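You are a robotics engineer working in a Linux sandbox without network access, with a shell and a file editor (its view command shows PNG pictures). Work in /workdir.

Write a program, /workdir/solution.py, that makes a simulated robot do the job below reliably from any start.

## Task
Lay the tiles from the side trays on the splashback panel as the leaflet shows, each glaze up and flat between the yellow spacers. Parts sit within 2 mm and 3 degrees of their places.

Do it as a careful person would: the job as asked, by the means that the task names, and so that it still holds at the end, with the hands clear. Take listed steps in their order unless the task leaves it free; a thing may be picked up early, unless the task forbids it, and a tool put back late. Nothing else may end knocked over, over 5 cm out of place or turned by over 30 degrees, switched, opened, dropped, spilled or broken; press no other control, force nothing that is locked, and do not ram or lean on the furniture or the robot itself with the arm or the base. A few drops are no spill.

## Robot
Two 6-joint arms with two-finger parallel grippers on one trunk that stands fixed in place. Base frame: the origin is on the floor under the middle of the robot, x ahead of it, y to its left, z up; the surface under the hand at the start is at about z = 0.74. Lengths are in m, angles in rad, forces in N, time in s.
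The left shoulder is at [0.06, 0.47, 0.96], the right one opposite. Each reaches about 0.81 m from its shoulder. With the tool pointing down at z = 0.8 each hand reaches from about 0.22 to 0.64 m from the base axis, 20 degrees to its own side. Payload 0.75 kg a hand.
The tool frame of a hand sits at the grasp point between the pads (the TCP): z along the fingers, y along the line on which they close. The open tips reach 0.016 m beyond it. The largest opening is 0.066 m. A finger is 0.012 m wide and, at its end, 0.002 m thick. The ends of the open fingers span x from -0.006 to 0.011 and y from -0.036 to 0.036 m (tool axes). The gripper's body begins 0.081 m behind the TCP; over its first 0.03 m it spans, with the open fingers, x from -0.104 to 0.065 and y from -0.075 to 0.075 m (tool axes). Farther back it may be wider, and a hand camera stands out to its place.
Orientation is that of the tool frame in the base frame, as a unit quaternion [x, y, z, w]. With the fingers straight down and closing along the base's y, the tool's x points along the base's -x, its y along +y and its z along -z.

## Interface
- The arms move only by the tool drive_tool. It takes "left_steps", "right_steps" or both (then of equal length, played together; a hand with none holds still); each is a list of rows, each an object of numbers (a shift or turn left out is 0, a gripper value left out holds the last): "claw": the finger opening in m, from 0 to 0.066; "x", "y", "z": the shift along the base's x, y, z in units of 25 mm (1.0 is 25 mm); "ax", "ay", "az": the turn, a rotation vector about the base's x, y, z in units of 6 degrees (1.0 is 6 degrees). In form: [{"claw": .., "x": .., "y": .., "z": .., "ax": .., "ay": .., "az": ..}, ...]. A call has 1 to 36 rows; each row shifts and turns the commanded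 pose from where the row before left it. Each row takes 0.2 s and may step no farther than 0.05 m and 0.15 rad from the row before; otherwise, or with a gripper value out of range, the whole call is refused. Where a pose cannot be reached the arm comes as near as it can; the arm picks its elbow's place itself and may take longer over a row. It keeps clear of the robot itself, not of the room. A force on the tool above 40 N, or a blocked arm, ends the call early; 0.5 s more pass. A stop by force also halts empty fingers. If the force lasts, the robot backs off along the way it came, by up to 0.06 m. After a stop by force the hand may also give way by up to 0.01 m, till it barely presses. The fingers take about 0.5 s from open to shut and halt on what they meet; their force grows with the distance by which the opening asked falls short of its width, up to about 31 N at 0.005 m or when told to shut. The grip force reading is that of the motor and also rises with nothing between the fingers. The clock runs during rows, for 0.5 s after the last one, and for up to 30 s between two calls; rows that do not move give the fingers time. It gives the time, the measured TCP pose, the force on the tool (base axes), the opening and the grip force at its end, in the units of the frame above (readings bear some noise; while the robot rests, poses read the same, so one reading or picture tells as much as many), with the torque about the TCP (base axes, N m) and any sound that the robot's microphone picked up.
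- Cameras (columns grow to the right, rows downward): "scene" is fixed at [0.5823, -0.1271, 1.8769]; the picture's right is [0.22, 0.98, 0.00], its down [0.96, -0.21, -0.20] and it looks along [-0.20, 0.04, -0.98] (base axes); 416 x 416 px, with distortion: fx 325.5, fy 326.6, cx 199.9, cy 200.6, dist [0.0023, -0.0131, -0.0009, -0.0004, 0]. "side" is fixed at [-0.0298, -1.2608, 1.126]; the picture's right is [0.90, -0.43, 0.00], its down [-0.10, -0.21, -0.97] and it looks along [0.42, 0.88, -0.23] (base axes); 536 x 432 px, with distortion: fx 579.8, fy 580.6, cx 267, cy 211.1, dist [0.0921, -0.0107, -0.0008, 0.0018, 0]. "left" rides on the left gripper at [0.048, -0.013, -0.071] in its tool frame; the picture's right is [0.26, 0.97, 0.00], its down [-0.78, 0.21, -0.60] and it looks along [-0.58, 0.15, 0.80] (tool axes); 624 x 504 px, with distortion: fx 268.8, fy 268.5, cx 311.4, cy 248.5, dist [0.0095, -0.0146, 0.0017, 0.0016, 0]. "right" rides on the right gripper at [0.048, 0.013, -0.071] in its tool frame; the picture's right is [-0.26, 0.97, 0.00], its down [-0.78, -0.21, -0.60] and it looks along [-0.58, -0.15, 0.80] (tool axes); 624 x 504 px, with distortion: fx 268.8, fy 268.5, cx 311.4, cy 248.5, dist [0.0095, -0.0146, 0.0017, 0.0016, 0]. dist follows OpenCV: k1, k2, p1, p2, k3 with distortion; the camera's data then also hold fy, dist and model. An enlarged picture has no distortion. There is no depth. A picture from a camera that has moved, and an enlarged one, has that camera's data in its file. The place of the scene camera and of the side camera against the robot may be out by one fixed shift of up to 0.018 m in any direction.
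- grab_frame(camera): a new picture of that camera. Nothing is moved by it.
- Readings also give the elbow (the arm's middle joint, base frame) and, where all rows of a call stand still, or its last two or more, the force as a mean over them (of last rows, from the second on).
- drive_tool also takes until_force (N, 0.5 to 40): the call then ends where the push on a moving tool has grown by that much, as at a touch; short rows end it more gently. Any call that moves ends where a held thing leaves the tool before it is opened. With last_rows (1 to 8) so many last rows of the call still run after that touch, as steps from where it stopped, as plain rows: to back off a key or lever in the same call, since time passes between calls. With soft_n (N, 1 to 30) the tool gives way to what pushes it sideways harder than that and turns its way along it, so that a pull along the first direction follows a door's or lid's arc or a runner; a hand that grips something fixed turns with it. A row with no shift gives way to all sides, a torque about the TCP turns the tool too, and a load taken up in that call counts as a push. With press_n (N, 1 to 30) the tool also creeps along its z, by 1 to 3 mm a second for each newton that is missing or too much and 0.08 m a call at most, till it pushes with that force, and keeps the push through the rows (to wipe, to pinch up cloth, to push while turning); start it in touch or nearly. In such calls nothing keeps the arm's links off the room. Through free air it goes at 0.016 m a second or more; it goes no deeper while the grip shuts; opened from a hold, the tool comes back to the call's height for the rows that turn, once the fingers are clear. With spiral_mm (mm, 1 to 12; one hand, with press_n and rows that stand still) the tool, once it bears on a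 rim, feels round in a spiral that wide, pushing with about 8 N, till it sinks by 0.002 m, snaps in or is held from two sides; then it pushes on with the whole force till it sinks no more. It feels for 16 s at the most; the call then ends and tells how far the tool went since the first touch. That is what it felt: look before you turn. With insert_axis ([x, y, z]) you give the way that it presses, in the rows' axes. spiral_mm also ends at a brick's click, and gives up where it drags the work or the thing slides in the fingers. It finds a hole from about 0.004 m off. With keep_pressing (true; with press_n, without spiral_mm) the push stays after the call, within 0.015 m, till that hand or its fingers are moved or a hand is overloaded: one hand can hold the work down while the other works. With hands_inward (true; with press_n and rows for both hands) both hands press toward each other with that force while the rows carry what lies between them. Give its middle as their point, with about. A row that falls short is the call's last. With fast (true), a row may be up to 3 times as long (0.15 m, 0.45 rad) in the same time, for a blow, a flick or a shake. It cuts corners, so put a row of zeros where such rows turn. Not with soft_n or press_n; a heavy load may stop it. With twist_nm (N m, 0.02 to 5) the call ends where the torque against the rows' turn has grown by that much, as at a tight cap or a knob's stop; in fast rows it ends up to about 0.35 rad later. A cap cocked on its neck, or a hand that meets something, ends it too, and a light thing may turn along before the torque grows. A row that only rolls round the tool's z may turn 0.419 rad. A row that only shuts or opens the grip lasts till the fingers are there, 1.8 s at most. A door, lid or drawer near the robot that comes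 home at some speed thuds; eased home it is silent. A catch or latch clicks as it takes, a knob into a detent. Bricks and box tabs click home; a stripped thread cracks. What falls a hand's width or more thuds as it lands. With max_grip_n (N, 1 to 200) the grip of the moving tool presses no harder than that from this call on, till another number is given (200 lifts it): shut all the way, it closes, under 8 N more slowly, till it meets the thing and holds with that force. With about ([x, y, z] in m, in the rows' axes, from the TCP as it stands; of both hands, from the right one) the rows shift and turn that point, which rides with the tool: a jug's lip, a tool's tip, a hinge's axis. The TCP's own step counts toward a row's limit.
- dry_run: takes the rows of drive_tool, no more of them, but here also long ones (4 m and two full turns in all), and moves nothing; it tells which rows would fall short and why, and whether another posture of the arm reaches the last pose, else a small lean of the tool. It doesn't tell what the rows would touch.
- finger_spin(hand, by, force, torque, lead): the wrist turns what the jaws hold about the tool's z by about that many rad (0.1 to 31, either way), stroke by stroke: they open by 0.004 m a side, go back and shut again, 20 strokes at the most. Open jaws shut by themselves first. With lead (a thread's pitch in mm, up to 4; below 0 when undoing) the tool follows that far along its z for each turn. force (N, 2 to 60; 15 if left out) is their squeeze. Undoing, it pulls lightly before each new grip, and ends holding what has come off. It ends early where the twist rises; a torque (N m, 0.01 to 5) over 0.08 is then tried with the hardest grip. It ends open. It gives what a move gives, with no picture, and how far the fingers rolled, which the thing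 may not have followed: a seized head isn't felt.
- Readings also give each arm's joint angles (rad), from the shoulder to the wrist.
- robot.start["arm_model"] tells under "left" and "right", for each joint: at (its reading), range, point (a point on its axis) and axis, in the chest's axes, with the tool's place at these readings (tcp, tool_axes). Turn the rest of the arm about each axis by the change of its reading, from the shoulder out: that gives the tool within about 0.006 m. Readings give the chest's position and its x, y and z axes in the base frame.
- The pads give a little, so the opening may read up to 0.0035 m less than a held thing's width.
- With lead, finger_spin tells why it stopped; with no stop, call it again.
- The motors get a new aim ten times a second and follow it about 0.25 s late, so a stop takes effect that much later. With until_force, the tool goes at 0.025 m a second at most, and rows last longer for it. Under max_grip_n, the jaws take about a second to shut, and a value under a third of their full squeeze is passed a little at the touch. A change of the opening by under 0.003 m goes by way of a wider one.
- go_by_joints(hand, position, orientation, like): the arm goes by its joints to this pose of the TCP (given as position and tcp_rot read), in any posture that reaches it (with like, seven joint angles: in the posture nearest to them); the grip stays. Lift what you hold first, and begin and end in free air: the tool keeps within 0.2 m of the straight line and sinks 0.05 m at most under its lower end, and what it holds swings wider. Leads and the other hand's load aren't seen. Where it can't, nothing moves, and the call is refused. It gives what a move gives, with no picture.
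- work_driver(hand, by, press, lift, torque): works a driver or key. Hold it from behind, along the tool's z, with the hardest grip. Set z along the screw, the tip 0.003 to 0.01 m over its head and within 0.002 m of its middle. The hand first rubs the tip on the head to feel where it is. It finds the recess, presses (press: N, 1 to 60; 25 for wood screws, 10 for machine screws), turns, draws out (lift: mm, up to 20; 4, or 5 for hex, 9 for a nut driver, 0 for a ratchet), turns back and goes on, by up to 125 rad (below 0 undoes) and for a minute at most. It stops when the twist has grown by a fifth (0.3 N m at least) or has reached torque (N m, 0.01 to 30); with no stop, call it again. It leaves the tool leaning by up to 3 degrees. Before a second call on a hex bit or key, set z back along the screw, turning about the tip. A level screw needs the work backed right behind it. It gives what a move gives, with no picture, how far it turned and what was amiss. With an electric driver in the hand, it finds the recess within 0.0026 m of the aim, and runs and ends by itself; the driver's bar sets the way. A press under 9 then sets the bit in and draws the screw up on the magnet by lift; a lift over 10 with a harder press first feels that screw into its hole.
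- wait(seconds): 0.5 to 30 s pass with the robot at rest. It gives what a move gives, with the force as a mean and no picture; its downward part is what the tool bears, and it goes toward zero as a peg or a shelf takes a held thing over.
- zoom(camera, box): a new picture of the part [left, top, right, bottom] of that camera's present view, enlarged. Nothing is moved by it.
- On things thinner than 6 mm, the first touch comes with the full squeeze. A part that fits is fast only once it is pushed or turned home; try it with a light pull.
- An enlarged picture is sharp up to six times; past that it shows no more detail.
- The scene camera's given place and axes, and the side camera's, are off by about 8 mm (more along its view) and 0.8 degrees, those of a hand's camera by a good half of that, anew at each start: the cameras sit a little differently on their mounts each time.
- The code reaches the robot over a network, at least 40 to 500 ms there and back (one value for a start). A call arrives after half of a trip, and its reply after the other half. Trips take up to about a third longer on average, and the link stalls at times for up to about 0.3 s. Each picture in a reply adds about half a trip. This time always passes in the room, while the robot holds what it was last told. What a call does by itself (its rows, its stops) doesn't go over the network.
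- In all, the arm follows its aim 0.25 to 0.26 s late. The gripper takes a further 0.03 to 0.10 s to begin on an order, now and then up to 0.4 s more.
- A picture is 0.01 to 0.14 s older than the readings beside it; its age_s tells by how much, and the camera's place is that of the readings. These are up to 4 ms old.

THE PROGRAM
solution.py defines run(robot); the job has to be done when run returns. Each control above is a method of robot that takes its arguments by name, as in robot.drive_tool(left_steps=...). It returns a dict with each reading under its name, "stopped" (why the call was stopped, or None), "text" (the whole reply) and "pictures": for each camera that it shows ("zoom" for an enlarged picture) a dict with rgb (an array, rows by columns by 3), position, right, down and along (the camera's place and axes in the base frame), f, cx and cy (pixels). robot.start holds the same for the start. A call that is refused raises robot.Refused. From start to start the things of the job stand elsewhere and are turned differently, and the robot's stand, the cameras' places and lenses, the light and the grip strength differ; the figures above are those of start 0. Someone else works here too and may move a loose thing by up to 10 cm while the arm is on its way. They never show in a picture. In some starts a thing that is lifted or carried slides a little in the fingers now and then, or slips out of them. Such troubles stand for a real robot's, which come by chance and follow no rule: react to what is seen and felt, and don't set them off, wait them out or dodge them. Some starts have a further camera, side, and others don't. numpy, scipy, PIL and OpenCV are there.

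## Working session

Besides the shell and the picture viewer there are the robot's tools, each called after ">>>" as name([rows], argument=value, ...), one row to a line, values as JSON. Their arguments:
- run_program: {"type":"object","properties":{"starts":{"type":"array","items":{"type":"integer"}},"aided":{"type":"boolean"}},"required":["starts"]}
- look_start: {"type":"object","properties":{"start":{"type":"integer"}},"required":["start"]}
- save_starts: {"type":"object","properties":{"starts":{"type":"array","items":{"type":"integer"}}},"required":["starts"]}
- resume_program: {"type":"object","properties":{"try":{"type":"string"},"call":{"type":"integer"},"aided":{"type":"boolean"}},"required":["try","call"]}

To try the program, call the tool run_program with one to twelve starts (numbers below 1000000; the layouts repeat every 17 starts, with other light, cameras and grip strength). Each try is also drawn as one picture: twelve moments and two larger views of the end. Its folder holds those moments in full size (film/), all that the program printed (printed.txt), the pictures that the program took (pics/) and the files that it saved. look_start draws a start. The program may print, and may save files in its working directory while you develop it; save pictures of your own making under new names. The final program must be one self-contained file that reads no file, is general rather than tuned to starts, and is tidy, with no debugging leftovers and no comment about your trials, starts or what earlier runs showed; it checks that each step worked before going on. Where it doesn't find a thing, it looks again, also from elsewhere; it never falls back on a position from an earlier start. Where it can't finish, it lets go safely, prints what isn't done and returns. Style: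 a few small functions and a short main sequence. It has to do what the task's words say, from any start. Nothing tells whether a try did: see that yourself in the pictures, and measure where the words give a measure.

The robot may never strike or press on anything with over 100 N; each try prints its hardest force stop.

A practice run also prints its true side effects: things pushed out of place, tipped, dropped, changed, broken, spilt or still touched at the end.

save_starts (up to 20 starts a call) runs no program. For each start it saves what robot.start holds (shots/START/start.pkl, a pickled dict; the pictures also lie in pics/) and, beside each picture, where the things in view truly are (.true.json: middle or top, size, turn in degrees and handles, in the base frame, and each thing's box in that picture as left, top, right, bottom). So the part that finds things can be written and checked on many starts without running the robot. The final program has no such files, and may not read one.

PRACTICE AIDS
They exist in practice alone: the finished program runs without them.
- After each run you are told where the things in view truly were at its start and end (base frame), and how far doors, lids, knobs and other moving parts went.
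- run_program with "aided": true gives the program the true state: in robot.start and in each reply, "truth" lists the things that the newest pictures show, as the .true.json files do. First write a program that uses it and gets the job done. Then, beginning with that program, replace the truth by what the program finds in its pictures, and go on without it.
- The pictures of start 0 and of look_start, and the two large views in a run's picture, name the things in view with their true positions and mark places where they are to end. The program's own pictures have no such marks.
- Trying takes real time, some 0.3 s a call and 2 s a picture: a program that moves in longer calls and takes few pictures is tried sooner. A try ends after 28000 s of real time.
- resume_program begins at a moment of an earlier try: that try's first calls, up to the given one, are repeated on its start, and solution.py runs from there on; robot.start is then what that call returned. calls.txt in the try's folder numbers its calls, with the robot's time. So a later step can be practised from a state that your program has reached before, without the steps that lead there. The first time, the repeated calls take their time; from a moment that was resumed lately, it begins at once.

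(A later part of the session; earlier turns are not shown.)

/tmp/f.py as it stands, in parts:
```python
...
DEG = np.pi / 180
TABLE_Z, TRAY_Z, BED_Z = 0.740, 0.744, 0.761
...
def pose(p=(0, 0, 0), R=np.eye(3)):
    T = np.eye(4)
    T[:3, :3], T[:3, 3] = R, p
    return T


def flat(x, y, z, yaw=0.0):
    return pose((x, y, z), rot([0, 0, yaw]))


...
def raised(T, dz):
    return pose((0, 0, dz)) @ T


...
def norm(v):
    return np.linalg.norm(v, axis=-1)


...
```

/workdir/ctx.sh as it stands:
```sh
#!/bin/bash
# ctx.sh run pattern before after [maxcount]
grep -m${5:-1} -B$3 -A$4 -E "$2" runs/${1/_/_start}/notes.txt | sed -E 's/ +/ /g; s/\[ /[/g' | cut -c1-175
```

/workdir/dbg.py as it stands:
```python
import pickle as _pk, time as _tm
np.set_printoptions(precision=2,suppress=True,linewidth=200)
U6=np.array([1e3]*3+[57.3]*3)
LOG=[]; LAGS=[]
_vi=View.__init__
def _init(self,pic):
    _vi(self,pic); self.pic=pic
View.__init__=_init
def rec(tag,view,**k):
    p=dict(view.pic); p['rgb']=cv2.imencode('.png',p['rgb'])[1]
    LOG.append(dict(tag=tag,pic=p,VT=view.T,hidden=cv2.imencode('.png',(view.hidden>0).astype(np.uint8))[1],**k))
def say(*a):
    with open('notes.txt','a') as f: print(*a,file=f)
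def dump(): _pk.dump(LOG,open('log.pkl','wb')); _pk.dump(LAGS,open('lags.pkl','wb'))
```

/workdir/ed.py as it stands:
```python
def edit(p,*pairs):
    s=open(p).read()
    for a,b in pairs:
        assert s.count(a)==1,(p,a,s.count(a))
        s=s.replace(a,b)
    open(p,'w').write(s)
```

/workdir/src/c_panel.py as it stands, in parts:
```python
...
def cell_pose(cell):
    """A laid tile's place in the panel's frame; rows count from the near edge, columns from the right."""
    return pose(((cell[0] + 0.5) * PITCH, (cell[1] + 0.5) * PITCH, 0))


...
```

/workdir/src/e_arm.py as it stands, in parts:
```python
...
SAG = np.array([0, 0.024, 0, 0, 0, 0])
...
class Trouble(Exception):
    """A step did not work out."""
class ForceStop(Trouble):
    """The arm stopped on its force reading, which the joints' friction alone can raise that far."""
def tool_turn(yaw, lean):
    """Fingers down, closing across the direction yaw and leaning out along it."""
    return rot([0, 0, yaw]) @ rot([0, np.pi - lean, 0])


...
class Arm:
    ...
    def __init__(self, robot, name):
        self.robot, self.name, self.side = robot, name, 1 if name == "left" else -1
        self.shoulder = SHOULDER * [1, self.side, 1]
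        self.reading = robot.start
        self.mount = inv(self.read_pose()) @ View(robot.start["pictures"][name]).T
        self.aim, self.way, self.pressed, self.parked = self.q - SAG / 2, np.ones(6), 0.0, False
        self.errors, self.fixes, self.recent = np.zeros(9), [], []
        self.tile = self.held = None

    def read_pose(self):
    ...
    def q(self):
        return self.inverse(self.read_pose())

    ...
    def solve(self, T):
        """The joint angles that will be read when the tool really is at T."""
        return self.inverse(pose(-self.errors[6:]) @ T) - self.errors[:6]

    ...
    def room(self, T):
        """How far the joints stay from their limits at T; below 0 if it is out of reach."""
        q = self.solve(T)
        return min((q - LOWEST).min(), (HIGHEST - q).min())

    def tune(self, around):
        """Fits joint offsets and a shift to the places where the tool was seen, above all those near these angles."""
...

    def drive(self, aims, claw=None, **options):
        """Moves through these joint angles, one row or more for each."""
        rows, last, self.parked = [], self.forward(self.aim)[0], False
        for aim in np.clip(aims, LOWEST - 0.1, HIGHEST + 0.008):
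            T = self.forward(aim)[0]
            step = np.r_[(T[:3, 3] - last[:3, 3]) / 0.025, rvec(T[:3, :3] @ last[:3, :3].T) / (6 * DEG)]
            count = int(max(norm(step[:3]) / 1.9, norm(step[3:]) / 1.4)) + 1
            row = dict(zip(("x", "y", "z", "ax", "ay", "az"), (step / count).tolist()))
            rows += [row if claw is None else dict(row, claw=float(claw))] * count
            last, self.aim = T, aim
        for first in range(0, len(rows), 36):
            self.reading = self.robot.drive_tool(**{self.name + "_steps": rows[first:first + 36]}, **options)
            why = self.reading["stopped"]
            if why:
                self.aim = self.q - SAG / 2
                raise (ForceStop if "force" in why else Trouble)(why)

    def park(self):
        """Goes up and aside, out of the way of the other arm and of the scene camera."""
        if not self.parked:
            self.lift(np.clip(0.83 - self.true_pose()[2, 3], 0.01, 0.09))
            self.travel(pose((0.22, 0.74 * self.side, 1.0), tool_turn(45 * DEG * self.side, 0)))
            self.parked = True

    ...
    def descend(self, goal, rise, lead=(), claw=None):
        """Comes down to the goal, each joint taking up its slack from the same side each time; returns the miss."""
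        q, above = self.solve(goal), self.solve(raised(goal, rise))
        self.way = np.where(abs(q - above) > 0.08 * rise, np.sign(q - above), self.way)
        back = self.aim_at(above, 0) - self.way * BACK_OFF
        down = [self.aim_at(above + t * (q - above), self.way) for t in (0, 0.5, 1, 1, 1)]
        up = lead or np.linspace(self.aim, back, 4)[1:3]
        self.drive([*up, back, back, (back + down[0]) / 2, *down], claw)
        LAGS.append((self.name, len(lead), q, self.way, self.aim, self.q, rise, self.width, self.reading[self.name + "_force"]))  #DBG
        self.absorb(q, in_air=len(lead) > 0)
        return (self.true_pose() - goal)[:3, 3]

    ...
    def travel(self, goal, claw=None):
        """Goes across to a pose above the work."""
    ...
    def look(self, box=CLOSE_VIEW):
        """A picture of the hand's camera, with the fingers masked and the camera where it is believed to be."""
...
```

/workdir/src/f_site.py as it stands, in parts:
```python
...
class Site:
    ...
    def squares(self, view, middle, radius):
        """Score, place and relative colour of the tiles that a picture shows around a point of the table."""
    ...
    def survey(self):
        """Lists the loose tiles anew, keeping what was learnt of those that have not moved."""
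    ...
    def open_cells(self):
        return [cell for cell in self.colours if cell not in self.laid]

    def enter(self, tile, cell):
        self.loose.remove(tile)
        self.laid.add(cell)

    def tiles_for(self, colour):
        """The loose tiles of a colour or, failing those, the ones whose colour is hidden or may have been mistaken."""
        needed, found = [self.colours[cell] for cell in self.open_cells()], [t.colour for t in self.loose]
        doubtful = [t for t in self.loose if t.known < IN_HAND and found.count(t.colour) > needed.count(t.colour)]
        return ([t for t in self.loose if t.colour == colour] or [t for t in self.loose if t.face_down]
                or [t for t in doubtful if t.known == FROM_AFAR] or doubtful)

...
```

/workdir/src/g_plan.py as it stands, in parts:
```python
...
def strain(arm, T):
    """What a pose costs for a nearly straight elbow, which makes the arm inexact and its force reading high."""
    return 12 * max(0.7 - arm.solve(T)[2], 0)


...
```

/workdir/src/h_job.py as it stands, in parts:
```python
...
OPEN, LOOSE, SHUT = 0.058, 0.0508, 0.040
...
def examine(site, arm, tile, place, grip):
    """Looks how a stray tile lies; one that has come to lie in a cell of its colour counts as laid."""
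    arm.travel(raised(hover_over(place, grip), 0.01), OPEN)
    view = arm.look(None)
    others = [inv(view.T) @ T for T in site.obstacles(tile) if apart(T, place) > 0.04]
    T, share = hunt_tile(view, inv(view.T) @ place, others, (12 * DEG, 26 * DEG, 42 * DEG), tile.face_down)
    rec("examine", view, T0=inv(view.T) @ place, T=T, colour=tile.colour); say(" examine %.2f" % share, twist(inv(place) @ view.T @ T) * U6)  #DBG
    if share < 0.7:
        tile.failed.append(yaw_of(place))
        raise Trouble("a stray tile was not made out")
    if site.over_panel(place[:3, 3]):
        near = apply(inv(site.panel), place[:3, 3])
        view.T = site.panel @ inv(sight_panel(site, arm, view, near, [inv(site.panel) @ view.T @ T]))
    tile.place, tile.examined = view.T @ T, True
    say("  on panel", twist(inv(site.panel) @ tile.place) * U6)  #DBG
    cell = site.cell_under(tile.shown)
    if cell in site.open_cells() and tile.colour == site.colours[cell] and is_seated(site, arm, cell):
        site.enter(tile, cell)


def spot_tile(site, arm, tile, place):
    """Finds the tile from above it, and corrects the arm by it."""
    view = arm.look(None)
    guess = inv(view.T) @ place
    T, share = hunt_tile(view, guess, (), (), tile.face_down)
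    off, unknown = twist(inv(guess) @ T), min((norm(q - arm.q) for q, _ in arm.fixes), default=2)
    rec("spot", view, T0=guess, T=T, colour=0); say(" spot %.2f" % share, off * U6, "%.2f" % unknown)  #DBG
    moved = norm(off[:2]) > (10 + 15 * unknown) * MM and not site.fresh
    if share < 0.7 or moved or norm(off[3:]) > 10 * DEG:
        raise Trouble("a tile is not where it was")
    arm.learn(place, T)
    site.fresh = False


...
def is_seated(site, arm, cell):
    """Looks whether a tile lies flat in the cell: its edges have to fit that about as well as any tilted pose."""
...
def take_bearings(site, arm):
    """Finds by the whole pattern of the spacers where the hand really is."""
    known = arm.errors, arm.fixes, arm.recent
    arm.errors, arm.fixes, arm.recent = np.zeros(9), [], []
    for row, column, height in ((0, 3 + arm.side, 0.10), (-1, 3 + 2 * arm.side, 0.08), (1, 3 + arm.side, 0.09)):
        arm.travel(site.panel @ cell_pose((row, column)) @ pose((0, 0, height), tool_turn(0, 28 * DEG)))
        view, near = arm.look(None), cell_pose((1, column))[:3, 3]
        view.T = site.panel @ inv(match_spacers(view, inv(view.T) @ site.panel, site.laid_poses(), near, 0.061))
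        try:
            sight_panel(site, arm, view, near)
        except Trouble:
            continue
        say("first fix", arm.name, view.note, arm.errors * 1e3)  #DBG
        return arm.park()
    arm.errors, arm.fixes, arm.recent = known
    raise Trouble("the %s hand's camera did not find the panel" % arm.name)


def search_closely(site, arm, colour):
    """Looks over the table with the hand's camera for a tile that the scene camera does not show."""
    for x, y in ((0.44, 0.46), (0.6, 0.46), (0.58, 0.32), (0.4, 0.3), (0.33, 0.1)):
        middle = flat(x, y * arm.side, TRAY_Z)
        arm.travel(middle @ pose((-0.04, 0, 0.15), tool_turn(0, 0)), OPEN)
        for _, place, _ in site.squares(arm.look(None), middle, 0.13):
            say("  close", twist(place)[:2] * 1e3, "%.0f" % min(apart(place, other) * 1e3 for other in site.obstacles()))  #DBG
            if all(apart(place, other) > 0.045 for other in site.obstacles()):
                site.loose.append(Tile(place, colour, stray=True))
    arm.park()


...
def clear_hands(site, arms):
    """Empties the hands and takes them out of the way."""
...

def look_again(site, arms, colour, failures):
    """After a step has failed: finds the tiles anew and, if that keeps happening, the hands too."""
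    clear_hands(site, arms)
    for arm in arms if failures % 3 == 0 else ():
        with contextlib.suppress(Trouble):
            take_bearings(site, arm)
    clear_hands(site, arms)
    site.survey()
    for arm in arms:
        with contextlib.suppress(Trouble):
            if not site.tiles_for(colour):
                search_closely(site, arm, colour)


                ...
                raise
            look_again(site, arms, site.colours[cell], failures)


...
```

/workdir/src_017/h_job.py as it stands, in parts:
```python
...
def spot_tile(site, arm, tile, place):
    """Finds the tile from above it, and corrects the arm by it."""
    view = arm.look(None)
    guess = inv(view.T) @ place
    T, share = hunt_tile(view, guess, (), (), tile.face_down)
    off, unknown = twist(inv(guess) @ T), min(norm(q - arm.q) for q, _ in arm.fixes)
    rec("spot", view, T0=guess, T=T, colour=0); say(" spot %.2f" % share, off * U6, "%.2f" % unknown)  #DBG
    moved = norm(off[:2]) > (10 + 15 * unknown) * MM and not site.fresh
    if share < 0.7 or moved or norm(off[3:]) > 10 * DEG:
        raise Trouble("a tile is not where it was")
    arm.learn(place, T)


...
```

```bash
cd /workdir && python3 - <<'E'
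from ed import edit
edit('src/e_arm.py',
('''        self.errors, self.fixes, self.recent = np.zeros(9), [], []
        self.tile = self.held = None
''','''        self.errors, self.bearings, self.fixes, self.recent = np.zeros(9), [], [], []
        self.tile, self.held, self.least_bend = None, None, 0.0
'''),
('''    def drive(self, aims''','''    def forget(self):
        """Drops all that was learnt since the first bearings."""
        self.fixes, self.recent = list(self.bearings), []
        self.tune(self.q)

    def drive(self, aims'''),
('''                self.aim = self.q - SAG / 2
                raise (ForceStop if "force" in why else Trouble)(why)
''','''                self.aim = self.q - SAG / 2
                if "force" not in why:
                    raise Trouble(why)
                self.least_bend = max(self.least_bend, min(self.q[2] + 0.12, 0.85))
                raise ForceStop(why)
'''),
('''        up = lead or np.linspace(self.aim, back, 4)[1:3]
        self.drive([*up, back, back, (back + down[0]) / 2, *down], claw)
''','''        if not lead:
            back = np.where((above - self.q) * self.way > 0, down[0], back)
        self.drive([*lead, back, back, (back + down[0]) / 2, *down], claw)
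'''),
)
edit('src/g_plan.py',
('''    return 12 * max(0.7 - arm.solve(T)[2], 0)
''','''    bend = arm.solve(T)[2]
    return 15 * max(0.72 - bend, 0) + 40 * max(arm.least_bend - bend, 0)
'''))
edit('src/h_job.py',
('''    known = arm.errors, arm.fixes, arm.recent
    arm.errors, arm.fixes, arm.recent = np.zeros(9), [], []
''',''),
('''    """Finds by the whole pattern of the spacers where the hand really is."""''','''    """Finds where the hand really is by the whole pattern of the spacers, while no new tile covers them."""'''),
('''        return arm.park()
    arm.errors, arm.fixes, arm.recent = known
''','''        arm.bearings = list(arm.recent)
        return arm.park()
'''),
("min((norm(q - arm.q) for q, _ in arm.fixes), default=2)","min(norm(q - arm.q) for q, _ in arm.fixes)"),
('''    for x, y in ((0.44, 0.46), (0.6, 0.46), (0.58, 0.32), (0.4, 0.3), (0.33, 0.1)):
        middle = flat(x, y * arm.side, TRAY_Z)
        arm.travel(middle @ pose((-0.04, 0, 0.15), tool_turn(0, 0)), OPEN)
        for _, place, _ in site.squares(arm.look(None), middle, 0.13):
''','''    for x, y in ((0.42, 0.48), (0.54, 0.48), (0.66, 0.48), (0.66, 0.31), (0.53, 0.31), (0.4, 0.3), (0.35, 0.1)):
        middle = flat(x, y * arm.side, TRAY_Z)
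        arm.travel(middle @ pose((-0.1, 0, 0.17), tool_turn(0, 22 * DEG)), OPEN)
        for _, place, _ in site.squares(arm.look(None), middle, 0.15):
'''),
('''def look_again(site, arms, colour, failures):
    """After a step has failed: finds the tiles anew and, if that keeps happening, the hands too."""
    clear_hands(site, arms)
    for arm in arms if failures % 3 == 0 else ():
        with contextlib.suppress(Trouble):
            take_bearings(site, arm)
    clear_hands(site, arms)
    site.survey()
    for arm in arms:
        with contextlib.suppress(Trouble):
            if not site.tiles_for(colour):
                search_closely(site, arm, colour)
''','''def look_again(site, arms, colour):
    """Finds the tiles anew: with the scene camera and, if that shows none for this colour, with those of the hands."""
    clear_hands(site, arms)
    site.survey()
    for arm in () if site.tiles_for(colour) else arms:
        with contextlib.suppress(Trouble):
            search_closely(site, arm, colour)
'''),
('''            look_again(site, arms, site.colours[cell], failures)
''','''            look_again(site, arms, site.colours[cell])
            for arm in arms if failures % 3 == 0 else ():
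                arm.forget()
'''),
('''    if cell in site.open_cells() and tile.colour == site.colours[cell] and is_seated(site, arm, cell):
        site.enter(tile, cell)
''','''    if cell in site.open_cells() and tile.colour == site.colours[cell]:
        from_the_front = raised(site.panel @ cell_pose(cell) @ grip, 0.03)
        if arm.room(from_the_front) > 0:
            arm.travel(from_the_front)
        if is_seated(site, arm, cell):
            site.enter(tile, cell)
'''),
)
E
sed -n '/def descend/,/def settle/p' src/e_arm.py; ./mk.sh sab3.py
```

```text
    def descend(self, goal, rise, lead=(), claw=None):
        """Comes down to the goal, each joint taking up its slack from the same side each time; returns the miss."""
        q, above = self.solve(goal), self.solve(raised(goal, rise))
        self.way = np.where(abs(q - above) > 0.08 * rise, np.sign(q - above), self.way)
        back = self.aim_at(above, 0) - self.way * BACK_OFF
        down = [self.aim_at(above + t * (q - above), self.way) for t in (0, 0.5, 1, 1, 1)]
        if not lead:
            back = np.where((above - self.q) * self.way > 0, down[0], back)
        self.drive([*lead, back, back, (back + down[0]) / 2, *down], claw)
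        LAGS.append((self.name, len(lead), q, self.way, self.aim, self.q, rise, self.width, self.reading[self.name + "_force"]))  #DBG
        self.absorb(q, in_air=len(lead) > 0)
        return (self.true_pose() - goal)[:3, 3]

    def settle(self, goal, tries=1, rise=7 * MM):
```

>>> run_program(starts=[15,16,18,20])

```text
start 15: the program ran to its end; ended at 1388 s after 636 calls; force stops 0; side effects: none; picture: runs/019_start15/film.png
truly, at the start (base frame, m): small black tile middle [0.535, 0.385, 0.749], turned -65.0 degrees; small black tile middle [0.468, 0.356, 0.749], turned -66.0 degrees; small black tile middle [0.402, 0.327, 0.749], turned -67.0 degrees; small blue tile middle [0.505, 0.45, 0.749], turned -69.0 degrees; small blue tile middle [0.439, 0.421, 0.749], turned -67.0 degrees; small blue tile middle [0.375, 0.392, 0.749], turned -65.0 degrees; small white tile middle [0.721, -0.439, 0.749], turned -95.0 degrees; small white tile middle [0.648, -0.433, 0.749], turned -95.0 degrees; small white tile middle [0.578, -0.428, 0.749], turned -97.0 degrees; small white tile middle [0.506, -0.421, 0.749], turned -98.0 degrees; small white tile middle [0.725, -0.367, 0.749], turned -92.0 degrees; small white tile middle [0.653, -0.361, 0.749], turned -96.0 degrees; small white tile middle [0.584, -0.356, 0.749], turned -93.0 degrees; small white tile middle [0.512, -0.35, 0.749], turned -97.0 degrees; small white tile middle [0.731, -0.297, 0.749], turned -94.0 degrees; small white tile middle [0.66, -0.291, 0.749], turned -94.0 degrees
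truly, at the end (base frame, m): small black tile middle [0.495, -0.14, 0.766], turned -90.0 degrees; small black tile middle [0.496, -0.037, 0.766], turned -90.0 degrees; small black tile middle [0.496, 0.066, 0.766], turned -90.0 degrees; small blue tile middle [0.496, 0.014, 0.766], turned 0.0 degrees; small blue tile middle [0.496, -0.088, 0.766], turned 0.0 degrees; small blue tile middle [0.495, 0.117, 0.766], turned 0.0 degrees; small white tile middle [0.444, -0.037, 0.766], turned -90.0 degrees; small white tile middle [0.547, -0.088, 0.766], turned -90.0 degrees; small white tile middle [0.444, 0.065, 0.766], turned 0.0 degrees; small white tile middle [0.444, -0.141, 0.766], turned -90.0 degrees; small white tile middle [0.547, -0.037, 0.766], turned -90.0 degrees; small white tile middle [0.548, 0.067, 0.766], turned -90.0 degrees; small white tile middle [0.547, -0.141, 0.766], turned -90.0 degrees; small white tile middle [0.444, 0.118, 0.766], turned -90.0 degrees; small white tile middle [0.444, 0.014, 0.766], turned -90.0 degrees; small white tile middle [0.547, 0.014, 0.766], turned -90.0 degrees
(2, 4) stopped in row 7 (right hand): the held thing left
(2, 1) a tile is not where it was
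(1, 0) no black tile can be brought to its place
(0, 2) stopped in row 18 (right hand): the held thing lef
(0, 4) a tile slipped out of the fingers
laid 18

start 16: the program ran to its end; ended at 1153 s after 621 calls; force stops 0; side effects: none; picture: runs/019_start16/film.png
truly, at the start (base frame, m): small black tile middle [0.623, 0.389, 0.749], turned -73.0 degrees; small black tile middle [0.553, 0.37, 0.749], turned -74.0 degrees; small black tile middle [0.483, 0.35, 0.749], turned -75.0 degrees; small blue tile middle [0.603, 0.458, 0.749], turned -77.0 degrees; small blue tile middle [0.533, 0.439, 0.749], turned -75.0 degrees; small blue tile middle [0.466, 0.419, 0.749], turned -74.0 degrees; small white tile middle [0.644, -0.508, 0.749], turned -125.0 degrees; small white tile middle [0.582, -0.473, 0.749], turned -111.0 degrees; small white tile middle [0.516, -0.448, 0.749], turned -113.0 degrees; small white tile middle [0.449, -0.421, 0.749], turned -114.0 degrees; small white tile middle [0.675, -0.431, 0.749], turned -108.0 degrees; small white tile middle [0.607, -0.405, 0.749], turned -112.0 degrees; small white tile middle [0.542, -0.38, 0.749], turned -109.0 degrees; small white tile middle [0.474, -0.355, 0.749], turned -113.0 degrees; small white tile middle [0.699, -0.366, 0.749], turned -110.0 degrees; small white tile middle [0.633, -0.34, 0.749], turned -110.0 degrees
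truly, at the end (base frame, m): small black tile middle [0.495, -0.141, 0.766], turned -90.0 degrees; small black tile middle [0.496, -0.038, 0.766], turned -90.0 degrees; small black tile middle [0.496, 0.065, 0.766], turned -90.0 degrees; small blue tile middle [0.495, 0.014, 0.766], turned -90.0 degrees; small blue tile middle [0.496, -0.088, 0.766], turned -90.0 degrees; small blue tile middle [0.495, 0.118, 0.766], turned -90.0 degrees; small white tile middle [0.547, -0.088, 0.766], turned -90.0 degrees; small white tile middle [0.547, 0.117, 0.766], turned -90.0 degrees; small white tile middle [0.444, 0.065, 0.766], turned -90.0 degrees; small white tile middle [0.444, 0.118, 0.766], turned -90.0 degrees; small white tile middle [0.547, -0.037, 0.766], turned -90.0 degrees; small white tile middle [0.547, 0.065, 0.766], turned -90.0 degrees; small white tile middle [0.444, -0.088, 0.766], turned -90.0 degrees; small white tile middle [0.444, -0.141, 0.766], turned -90.0 degrees; small white tile middle [0.444, -0.037, 0.766], turned 180.0 degrees; small white tile middle [0.547, 0.014, 0.766], turned -90.0 degrees
(2, 4) a tile is not where it was
(1, 0) no black tile can be brought to its place
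(0, 2) stopped in row 10 (right hand): the held thing lef
laid 18

start 18: the program ran to its end; ended at 2982 s after 1520 calls; force stops 0; side effects: none; picture: runs/019_start18/film.png
truly, at the start (base frame, m): small black tile middle [0.489, 0.292, 0.749], turned -96.0 degrees; small black tile middle [0.417, 0.301, 0.749], turned -97.0 degrees; small black tile middle [0.346, 0.31, 0.749], turned -98.0 degrees; small blue tile middle [0.498, 0.362, 0.749], turned -100.0 degrees; small blue tile middle [0.426, 0.372, 0.749], turned -98.0 degrees; small blue tile middle [0.356, 0.381, 0.749], turned -97.0 degrees; small white tile middle [0.668, -0.528, 0.749], turned -10.0 degrees; small white tile middle [0.602, -0.51, 0.749], turned -100.0 degrees; small white tile middle [0.533, -0.5, 0.749], turned -101.0 degrees; small white tile middle [0.461, -0.488, 0.749], turned -102.0 degrees; small white tile middle [0.684, -0.451, 0.749], turned -96.0 degrees; small white tile middle [0.613, -0.44, 0.749], turned -100.0 degrees; small white tile middle [0.544, -0.428, 0.749], turned -97.0 degrees; small white tile middle [0.473, -0.417, 0.749], turned -101.0 degrees; small white tile middle [0.695, -0.382, 0.749], turned -98.0 degrees; small white tile middle [0.625, -0.37, 0.749], turned -98.0 degrees
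truly, at the end (base frame, m): small black tile middle [0.361, 0.089, 0.745], turned 90.0 degrees; small black tile middle [0.496, 0.015, 0.766], turned -180.0 degrees; small black tile middle [0.495, -0.138, 0.766], turned -180.0 degrees; small blue tile middle [0.495, -0.036, 0.766], turned -90.0 degrees; small blue tile middle [0.496, 0.067, 0.766], turned -180.0 degrees; small blue tile middle [0.36, -0.073, 0.745], turned 179.0 degrees; small white tile middle [0.547, 0.068, 0.766], turned 0.0 degrees; small white tile middle [0.547, -0.138, 0.766], turned -90.0 degrees; small white tile middle [0.444, 0.067, 0.766], turned -90.0 degrees; small white tile middle [0.444, -0.19, 0.766], turned -91.0 degrees; small white tile middle [0.547, -0.035, 0.766], turned -90.0 degrees; small white tile middle [0.547, -0.086, 0.766], turned -90.0 degrees; small white tile middle [0.444, -0.035, 0.766], turned -90.0 degrees; small white tile middle [0.444, -0.138, 0.766], turned -90.0 degrees; small white tile middle [0.444, 0.015, 0.766], turned -90.0 degrees; small white tile middle [0.547, 0.015, 0.766], turned 180.0 degrees
(2, 4) a tile cannot be laid as it is held
(2, 4) a tile cannot be laid as it is held
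(2, 4) a tile cannot be laid as it is held
(2, 4) a tile cannot be laid as it is held
(2, 5) a tile was lost from sight
(1, 2) no black tile can be brought to its place
(1, 2) no black tile can be brought to its place
(1, 2) no black tile can be brought to its place
(1, 0) no black tile can be brought to its place
(1, 0) no black tile can be brought to its place
(1, 0) no black tile can be brought to its place
(1, 0) no black tile can be brought to its place
(1, 0) no black tile can be brought to its place
(1, 2) no black tile can be brought to its place
(1, 2) no black tile can be brought to its place
(1, 2) no black tile can be brought to its place
(1, 2) no black tile can be brought to its place
(1, 2) no black tile can be brought to its place
(1, 2) no black tile can be brought to its place
(1, 2) no black tile can be brought to its place
(1, 0) no black tile can be brought to its place
(1, 0) no black tile can be brought to its place
(1, 0) no black tile can be brought to its place
(1, 0) no black tile can be brought to its place
(1, 0) no black tile can be brought to its place
(1, 0) no black tile can be brought to its place
(1, 0) no black tile can be brought to its place
(1, 2) no black tile can be brought to its place
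(1, 2) no black tile can be brought to its place
(1, 2) no black tile can be brought to its place
(1, 2) no black tile can be brought to its place
Not done: 2 tiles are not laid, as no black tile can be brought to its place.
Not done: the black tile of row 1, column 2.
Not done: the black tile of row 1, column 0.
laid 16

start 20: the program ran to its end; ended at 992 s after 574 calls; force stops 0; side effects: none; picture: runs/019_start20/film.png
truly, at the start (base frame, m): small black tile middle [0.576, 0.302, 0.749], turned -88.0 degrees; small black tile middle [0.503, 0.301, 0.749], turned -89.0 degrees; small black tile middle [0.431, 0.299, 0.749], turned -89.0 degrees; small blue tile middle [0.574, 0.373, 0.749], turned -92.0 degrees; small blue tile middle [0.502, 0.372, 0.749], turned -90.0 degrees; small blue tile middle [0.431, 0.37, 0.749], turned -88.0 degrees; small white tile middle [0.553, -0.532, 0.749], turned -109.0 degrees; small white tile middle [0.484, -0.51, 0.749], turned -109.0 degrees; small white tile middle [0.417, -0.488, 0.749], turned -111.0 degrees; small white tile middle [0.349, -0.464, 0.749], turned -111.0 degrees; small white tile middle [0.575, -0.464, 0.749], turned -106.0 degrees; small white tile middle [0.506, -0.441, 0.749], turned -109.0 degrees; small white tile middle [0.44, -0.419, 0.749], turned -107.0 degrees; small white tile middle [0.371, -0.396, 0.749], turned -110.0 degrees; small white tile middle [0.614, -0.391, 0.749], turned 81.0 degrees; small white tile middle [0.529, -0.375, 0.749], turned -107.0 degrees
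truly, at the end (base frame, m): small black tile middle [0.496, -0.19, 0.766], turned -90.0 degrees; small black tile middle [0.495, 0.015, 0.766], turned -180.0 degrees; small black tile middle [0.496, -0.087, 0.766], turned -90.0 degrees; small blue tile middle [0.496, -0.035, 0.766], turned -90.0 degrees; small blue tile middle [0.496, 0.067, 0.766], turned -90.0 degrees; small blue tile middle [0.496, -0.139, 0.766], turned -90.0 degrees; small white tile middle [0.547, -0.088, 0.766], turned -90.0 degrees; small white tile middle [0.547, -0.138, 0.766], turned -90.0 degrees; small white tile middle [0.444, 0.068, 0.766], turned -180.0 degrees; small white tile middle [0.444, -0.191, 0.766], turned -180.0 degrees; small white tile middle [0.547, 0.015, 0.766], turned -90.0 degrees; small white tile middle [0.547, 0.067, 0.766], turned -90.0 degrees; small white tile middle [0.444, -0.087, 0.766], turned -90.0 degrees; small white tile middle [0.444, -0.138, 0.766], turned -180.0 degrees; small white tile middle [0.444, -0.035, 0.766], turned 90.0 degrees; small white tile middle [0.547, -0.035, 0.766], turned -90.0 degrees
(1, 0) no black tile can be brought to its place
laid 18
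```

```bash
cd /workdir && grep -E "MOVE \(1|^ pick| laid" runs/019_start18/notes.txt | sed -E 's/ +/ /g; s/\[ /[/g' | sed -n '/MOVE (1/,$p' | sed -E 's/^ pick ([0-9.]+) \[[^]]*\]/ pick \1/; s/\[[^]]*\]$//' | cut -c1-100 | head -44; ./ctx.sh 019_18 "cannot be laid" 7 0 4 | grep -vE "^ pick| spot" | cut -c1-130
```

```text
MOVE (1, 4) black left direct [402.5 292.31 84.01] lean 26 back -0 t 504.2
 pick 0.91 black [23. 25. 24.] [43. 39. 32.] [122. 126. 127.] 
 pick 0.86 black [21. 23. 22.] [42. 38. 30.] [102. 105. 105.] 
 laid 0.88 0.82 panel 0.92 [1. 0.84 174. ] [0.36 -0.21 -0.09 -0.03 -0.05 -0.14] black
MOVE (1, 3) blue left stage [480.5 355.31 -9. ] lean 18 back 1 t 545.1
 pick 1.00 blue [24. 41. 71.] [60. 55. 47.] [61. 86. 133.] 
 pick 1.00 blue [19. 34. 62.] [56. 51. 43.] [62. 86. 130.] 
MOVE (1, 3) blue right direct [348.9 0. 0. ] lean 22 back 0 t 573.0
 pick 1.00 blue [16. 34. 51.] [36. 40. 35.] [42. 65. 107.] 
 pick 1.00 blue [11. 27. 45.] [33. 36. 31.] [42. 63. 101.] 
 laid 0.91 0.84 panel 0.90 [1. 0.81 139. ] [-0.26 -0.54 -0.05 0.08 -0.2 0.07] blue
MOVE (1, 5) blue left direct [410. 364.31 84.01] lean 18 back 1 t 613.5
 pick 1.00 blue [25. 39. 63.] [64. 58. 45.] [160. 174. 198.] 
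 pick 1.00 blue [25. 38. 59.] [62. 56. 45.] [131. 150. 179.] 
 laid 0.86 0.78 panel 0.84 [0.97 0.68 75. ] [0.48 0.02 -0.28 -0.03 0.19 0.08] blue
MOVE (1, 2) black left stage [330.5 299.81 84.01] lean 18 back 1 t 649.4
 pick 0.94 black [22. 24. 23.] [48. 42. 34.] [202. 206. 204.] 
 pick 0.78 black [19. 22. 21.] [37. 34. 27.] [126. 131. 134.] 
MOVE (1, 2) black right direct [348.9 0. 0. ] lean 18 back 1 t 675.9
 pick 0.98 blue [23. 34. 31.] [48. 52. 46.] [42. 49. 50.] 
 pick 1.00 blue [20. 32. 28.] [41. 46. 39.] [42. 49. 50.] 
MOVE (1, 2) black left stage [339.5 371.81 84.01] lean 34 back -0 t 709.4
 pick 1.00 blue [16. 25. 40.] [39. 35. 26.] [87. 108. 150.] 
MOVE (1, 2) black left stage [339.5 371.81 84.01] lean 30 back -0 t 727.9
 pick 1.00 blue [21. 32. 49.] [47. 42. 33.] [104. 123. 167.] 
 pick 1.00 blue [18. 28. 42.] [40. 36. 28.] [87. 109. 153.] 
MOVE (1, 2) black right direct [688.5 -383.5 -6. ] lean 26 back -0 t 828.2
MOVE (1, 2) black right direct [690.81 -382.52 -7.38] lean 26 back -0 t 834.2
 pick 0.98 white [49. 57. 58.] [37. 38. 34.] [107. 119. 119.] 
MOVE (1, 2) black left stage [474.5 283. -6. ] lean 18 back 1 t 842.5
MOVE (1, 2) black left stage [475.53 284.25 -5.86] lean 18 back 1 t 855.5
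 pick 1.00 black [23. 26. 25.] [55. 51. 43.] [56. 58. 54.] 
 pick 1.00 black [22. 24. 23.] [54. 51. 43.] [58. 61. 56.] 
MOVE (1, 2) black right direct [348.9 80. 90.01] lean 26 back -0 t 876.7
 pick 0.88 blue [9. 14. 12.] [35. 36. 29.] [72. 83. 86.] 
 pick 0.86 blue [10. 15. 14.] [34. 35. 28.] [69. 79. 82.] 
MOVE (1, 2) black right direct [352.38 87.81 90.01] lean 26 back -0 t 923.1
MOVE (1, 2) black right direct [349.45 90.48 89.83] lean 30 back -0 t 932.8
 pick 0.85 blue [7. 13. 11.] [29. 30. 24.] [68. 78. 79.] 
MOVE (1, 2) black right direct [349.45 90.48 89.83] lean 30 back -0 t 941.0
 pick 0.73 blue [8. 14. 12.] [33. 35. 28.] [69. 80. 83.] 
 pick 0.94 blue [10. 17. 15.] [35. 37. 29.] [73. 84. 88.] 
MOVE (1, 2) black right direct [688.5 -385. -6. ] lean 22 back 0 t 1041.6
MOVE (1, 1) blue right direct [349.38 -0.69 0. ] lean 18 back 1 t 1047.5
 lay z 31.3 roll 8 panel 0.94 [0.93 0.96 164. ] [-4.04 -8.02 -2.89 0.31 1.18 0.53] aside 7.85 above -3.4 [-1.7, -2.7, 3.6] 1.289
 held 0.83 0.83 [-0.12 0.05 -0.15 -0.01 -0.11 0. ] depth 4.1 0.0467
 lay z 16.2 roll 10 panel 0.98 [0.95 1. 164. ] [-0.81 -3.2 -3.06 -0.9 0.24 -0.15] aside 2.72 above -3.1 [-14.5, -19.9, 4.3] 1.342
 held 0.94 0.94 [-0.1 0.1 -0.02 0.01 -2.62 -0.05] depth 4.3 0.0467
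 lay z 6.7 roll 10 panel 0.97 [0.94 1. 172. ] [2.15 0.38 2.66 0.19 -2.77 0.05] aside 2.20 above 3.9 [1.6, 1.9, 3.6] 1.347
 held 0.96 0.96 [1.03 0.04 -0.09 0.11 -6.67 0.04] depth 4.2 0.0467
 lay z 6.7 roll 10 panel 0.98 [0.97 0.99 138. ] [0.62 0.93 0.27 0.13 -6.65 0.29] aside 1.24 above 3.2 [-4.0, -6.8, 4.8] 1.373
TROUBLE a tile cannot be laid as it is held 99.0
--
 held 0.77 0.77 [-0.03 0.16 -0.03 0.16 0.1 0.03] depth 5.8 0.0467
 held 0.80 0.80 [0.76 -0.06 0.2 -0.13 -1.34 0.04] depth 5.9 0.0467
 lay z 28.0 roll 0 panel 0.95 [0.96 0.94 173. ] [-1.59 -0.38 -4.29 1.4 -1.98 0.69] aside 1.91 above -2.9 [-12.0, 16.8, 4.2] 1.224
 held 0.81 0.81 [-1.12 0.01 1.69 -0.05 -2.31 -0.02] depth 7.6 0.0467
 lay z 12.0 roll 0 panel 0.94 [0.92 0.95 159. ] [-1.34 1.18 0.43 0.15 -2.1 0.02] aside 1.36 above 1.4 [-10.0, 12.5, 4.2] 1.233
 held 0.66 0.66 [-4.75 0.02 5.95 0. -6.74 -0.06] depth 14.1 0.0467
 lay z 5.8 roll 0 panel 0.98 [0.99 0.97 99. ] [-5.48 0.47 5.44 0.13 -6.82 0.04] aside 5.67 above 8.3 [-11.5, 14.5, 4.1] 1.261
TROUBLE a tile cannot be laid as it is held 150.9
--
 examine 1.00 [-4.23 3.35 -4.53 -1.88 1.59 -0.4 ]
 on panel [-54.01 219.7 -21.53 -1.86 1.61 -1.44]
MOVE (2, 4) white left direct [352.65 -3.34 -0.4 ] lean 42 back -0 t 180.8
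 held 0.88 0.88 [-6.38 0.01 2.35 0.14 1.75 -0.07] depth 8.0 0.0467
TROUBLE a tile cannot be laid as it is held 196.0
--
 examine 1.00 [-2.93 4.42 -4.27 -1.47 1.74 0.07]
 on panel [-49.67 222.19 -21.27 -1.46 1.75 -0.96]
MOVE (2, 4) white left direct [356.95 -0.77 0.07] lean 42 back -0 t 224.5
 held 0.84 0.84 [-8.75 0.01 3.21 0.1 2.49 -0.05] depth 8.0 0.0467
TROUBLE a tile cannot be laid as it is held 237.6
```

```bash
cd /workdir; ls; wc -l src/*.py; cat mk.sh final.sh
```

```text
__pycache__
a.py
col.pkl
ctx.sh
dbg.py
dev.py
e1.py
e2.py
e3.py
e3lib.py
e4.py
e5.py
ed.py
final.sh
fing.py
geo.py
ix.py
m.py
mk.sh
mont.py
mounts.pkl
old_tiles.py
pics
runs
sab.py
sab2.py
sab3.py
sh2.py
shots
show.py
solution.py
src
src_013
src_015
src_017
start0
t1.py
t10.py
t11.py
t12.py
t13.py
t14.py
t15.py
t16.py
t17.py
t18.py
t19.py
t2.py
t20.py
t21.py
t3.py
t4.py
t5.py
t6.py
t7.py
t8.py
t9.py
t9b.py
t_fing.py
t_fit.py
t_geo.py
t_geo2.py
t_panel.py
t_pitch.py
t_prof.py
t_tiles.py
t_z.py
tr.py
v
x0.py
x1.py
   65 src/a_base.py
  118 src/b_view.py
  144 src/c_panel.py
  155 src/d_tiles.py
  268 src/e_arm.py
  143 src/f_site.py
  120 src/g_plan.py
  358 src/h_job.py
 1371 total
#!/bin/bash
cd /workdir; cat src/[a-y]_*.py dbg.py $@ > solution.py; python3 -m py_compile solution.py
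#!/bin/bash
cd /workdir; cat src/[a-y]_*.py | grep -v '#DBG$' | sed 's/^#REL//' > ${1:-solution.py}; python3 -m py_compile ${1:-solution.py}
```

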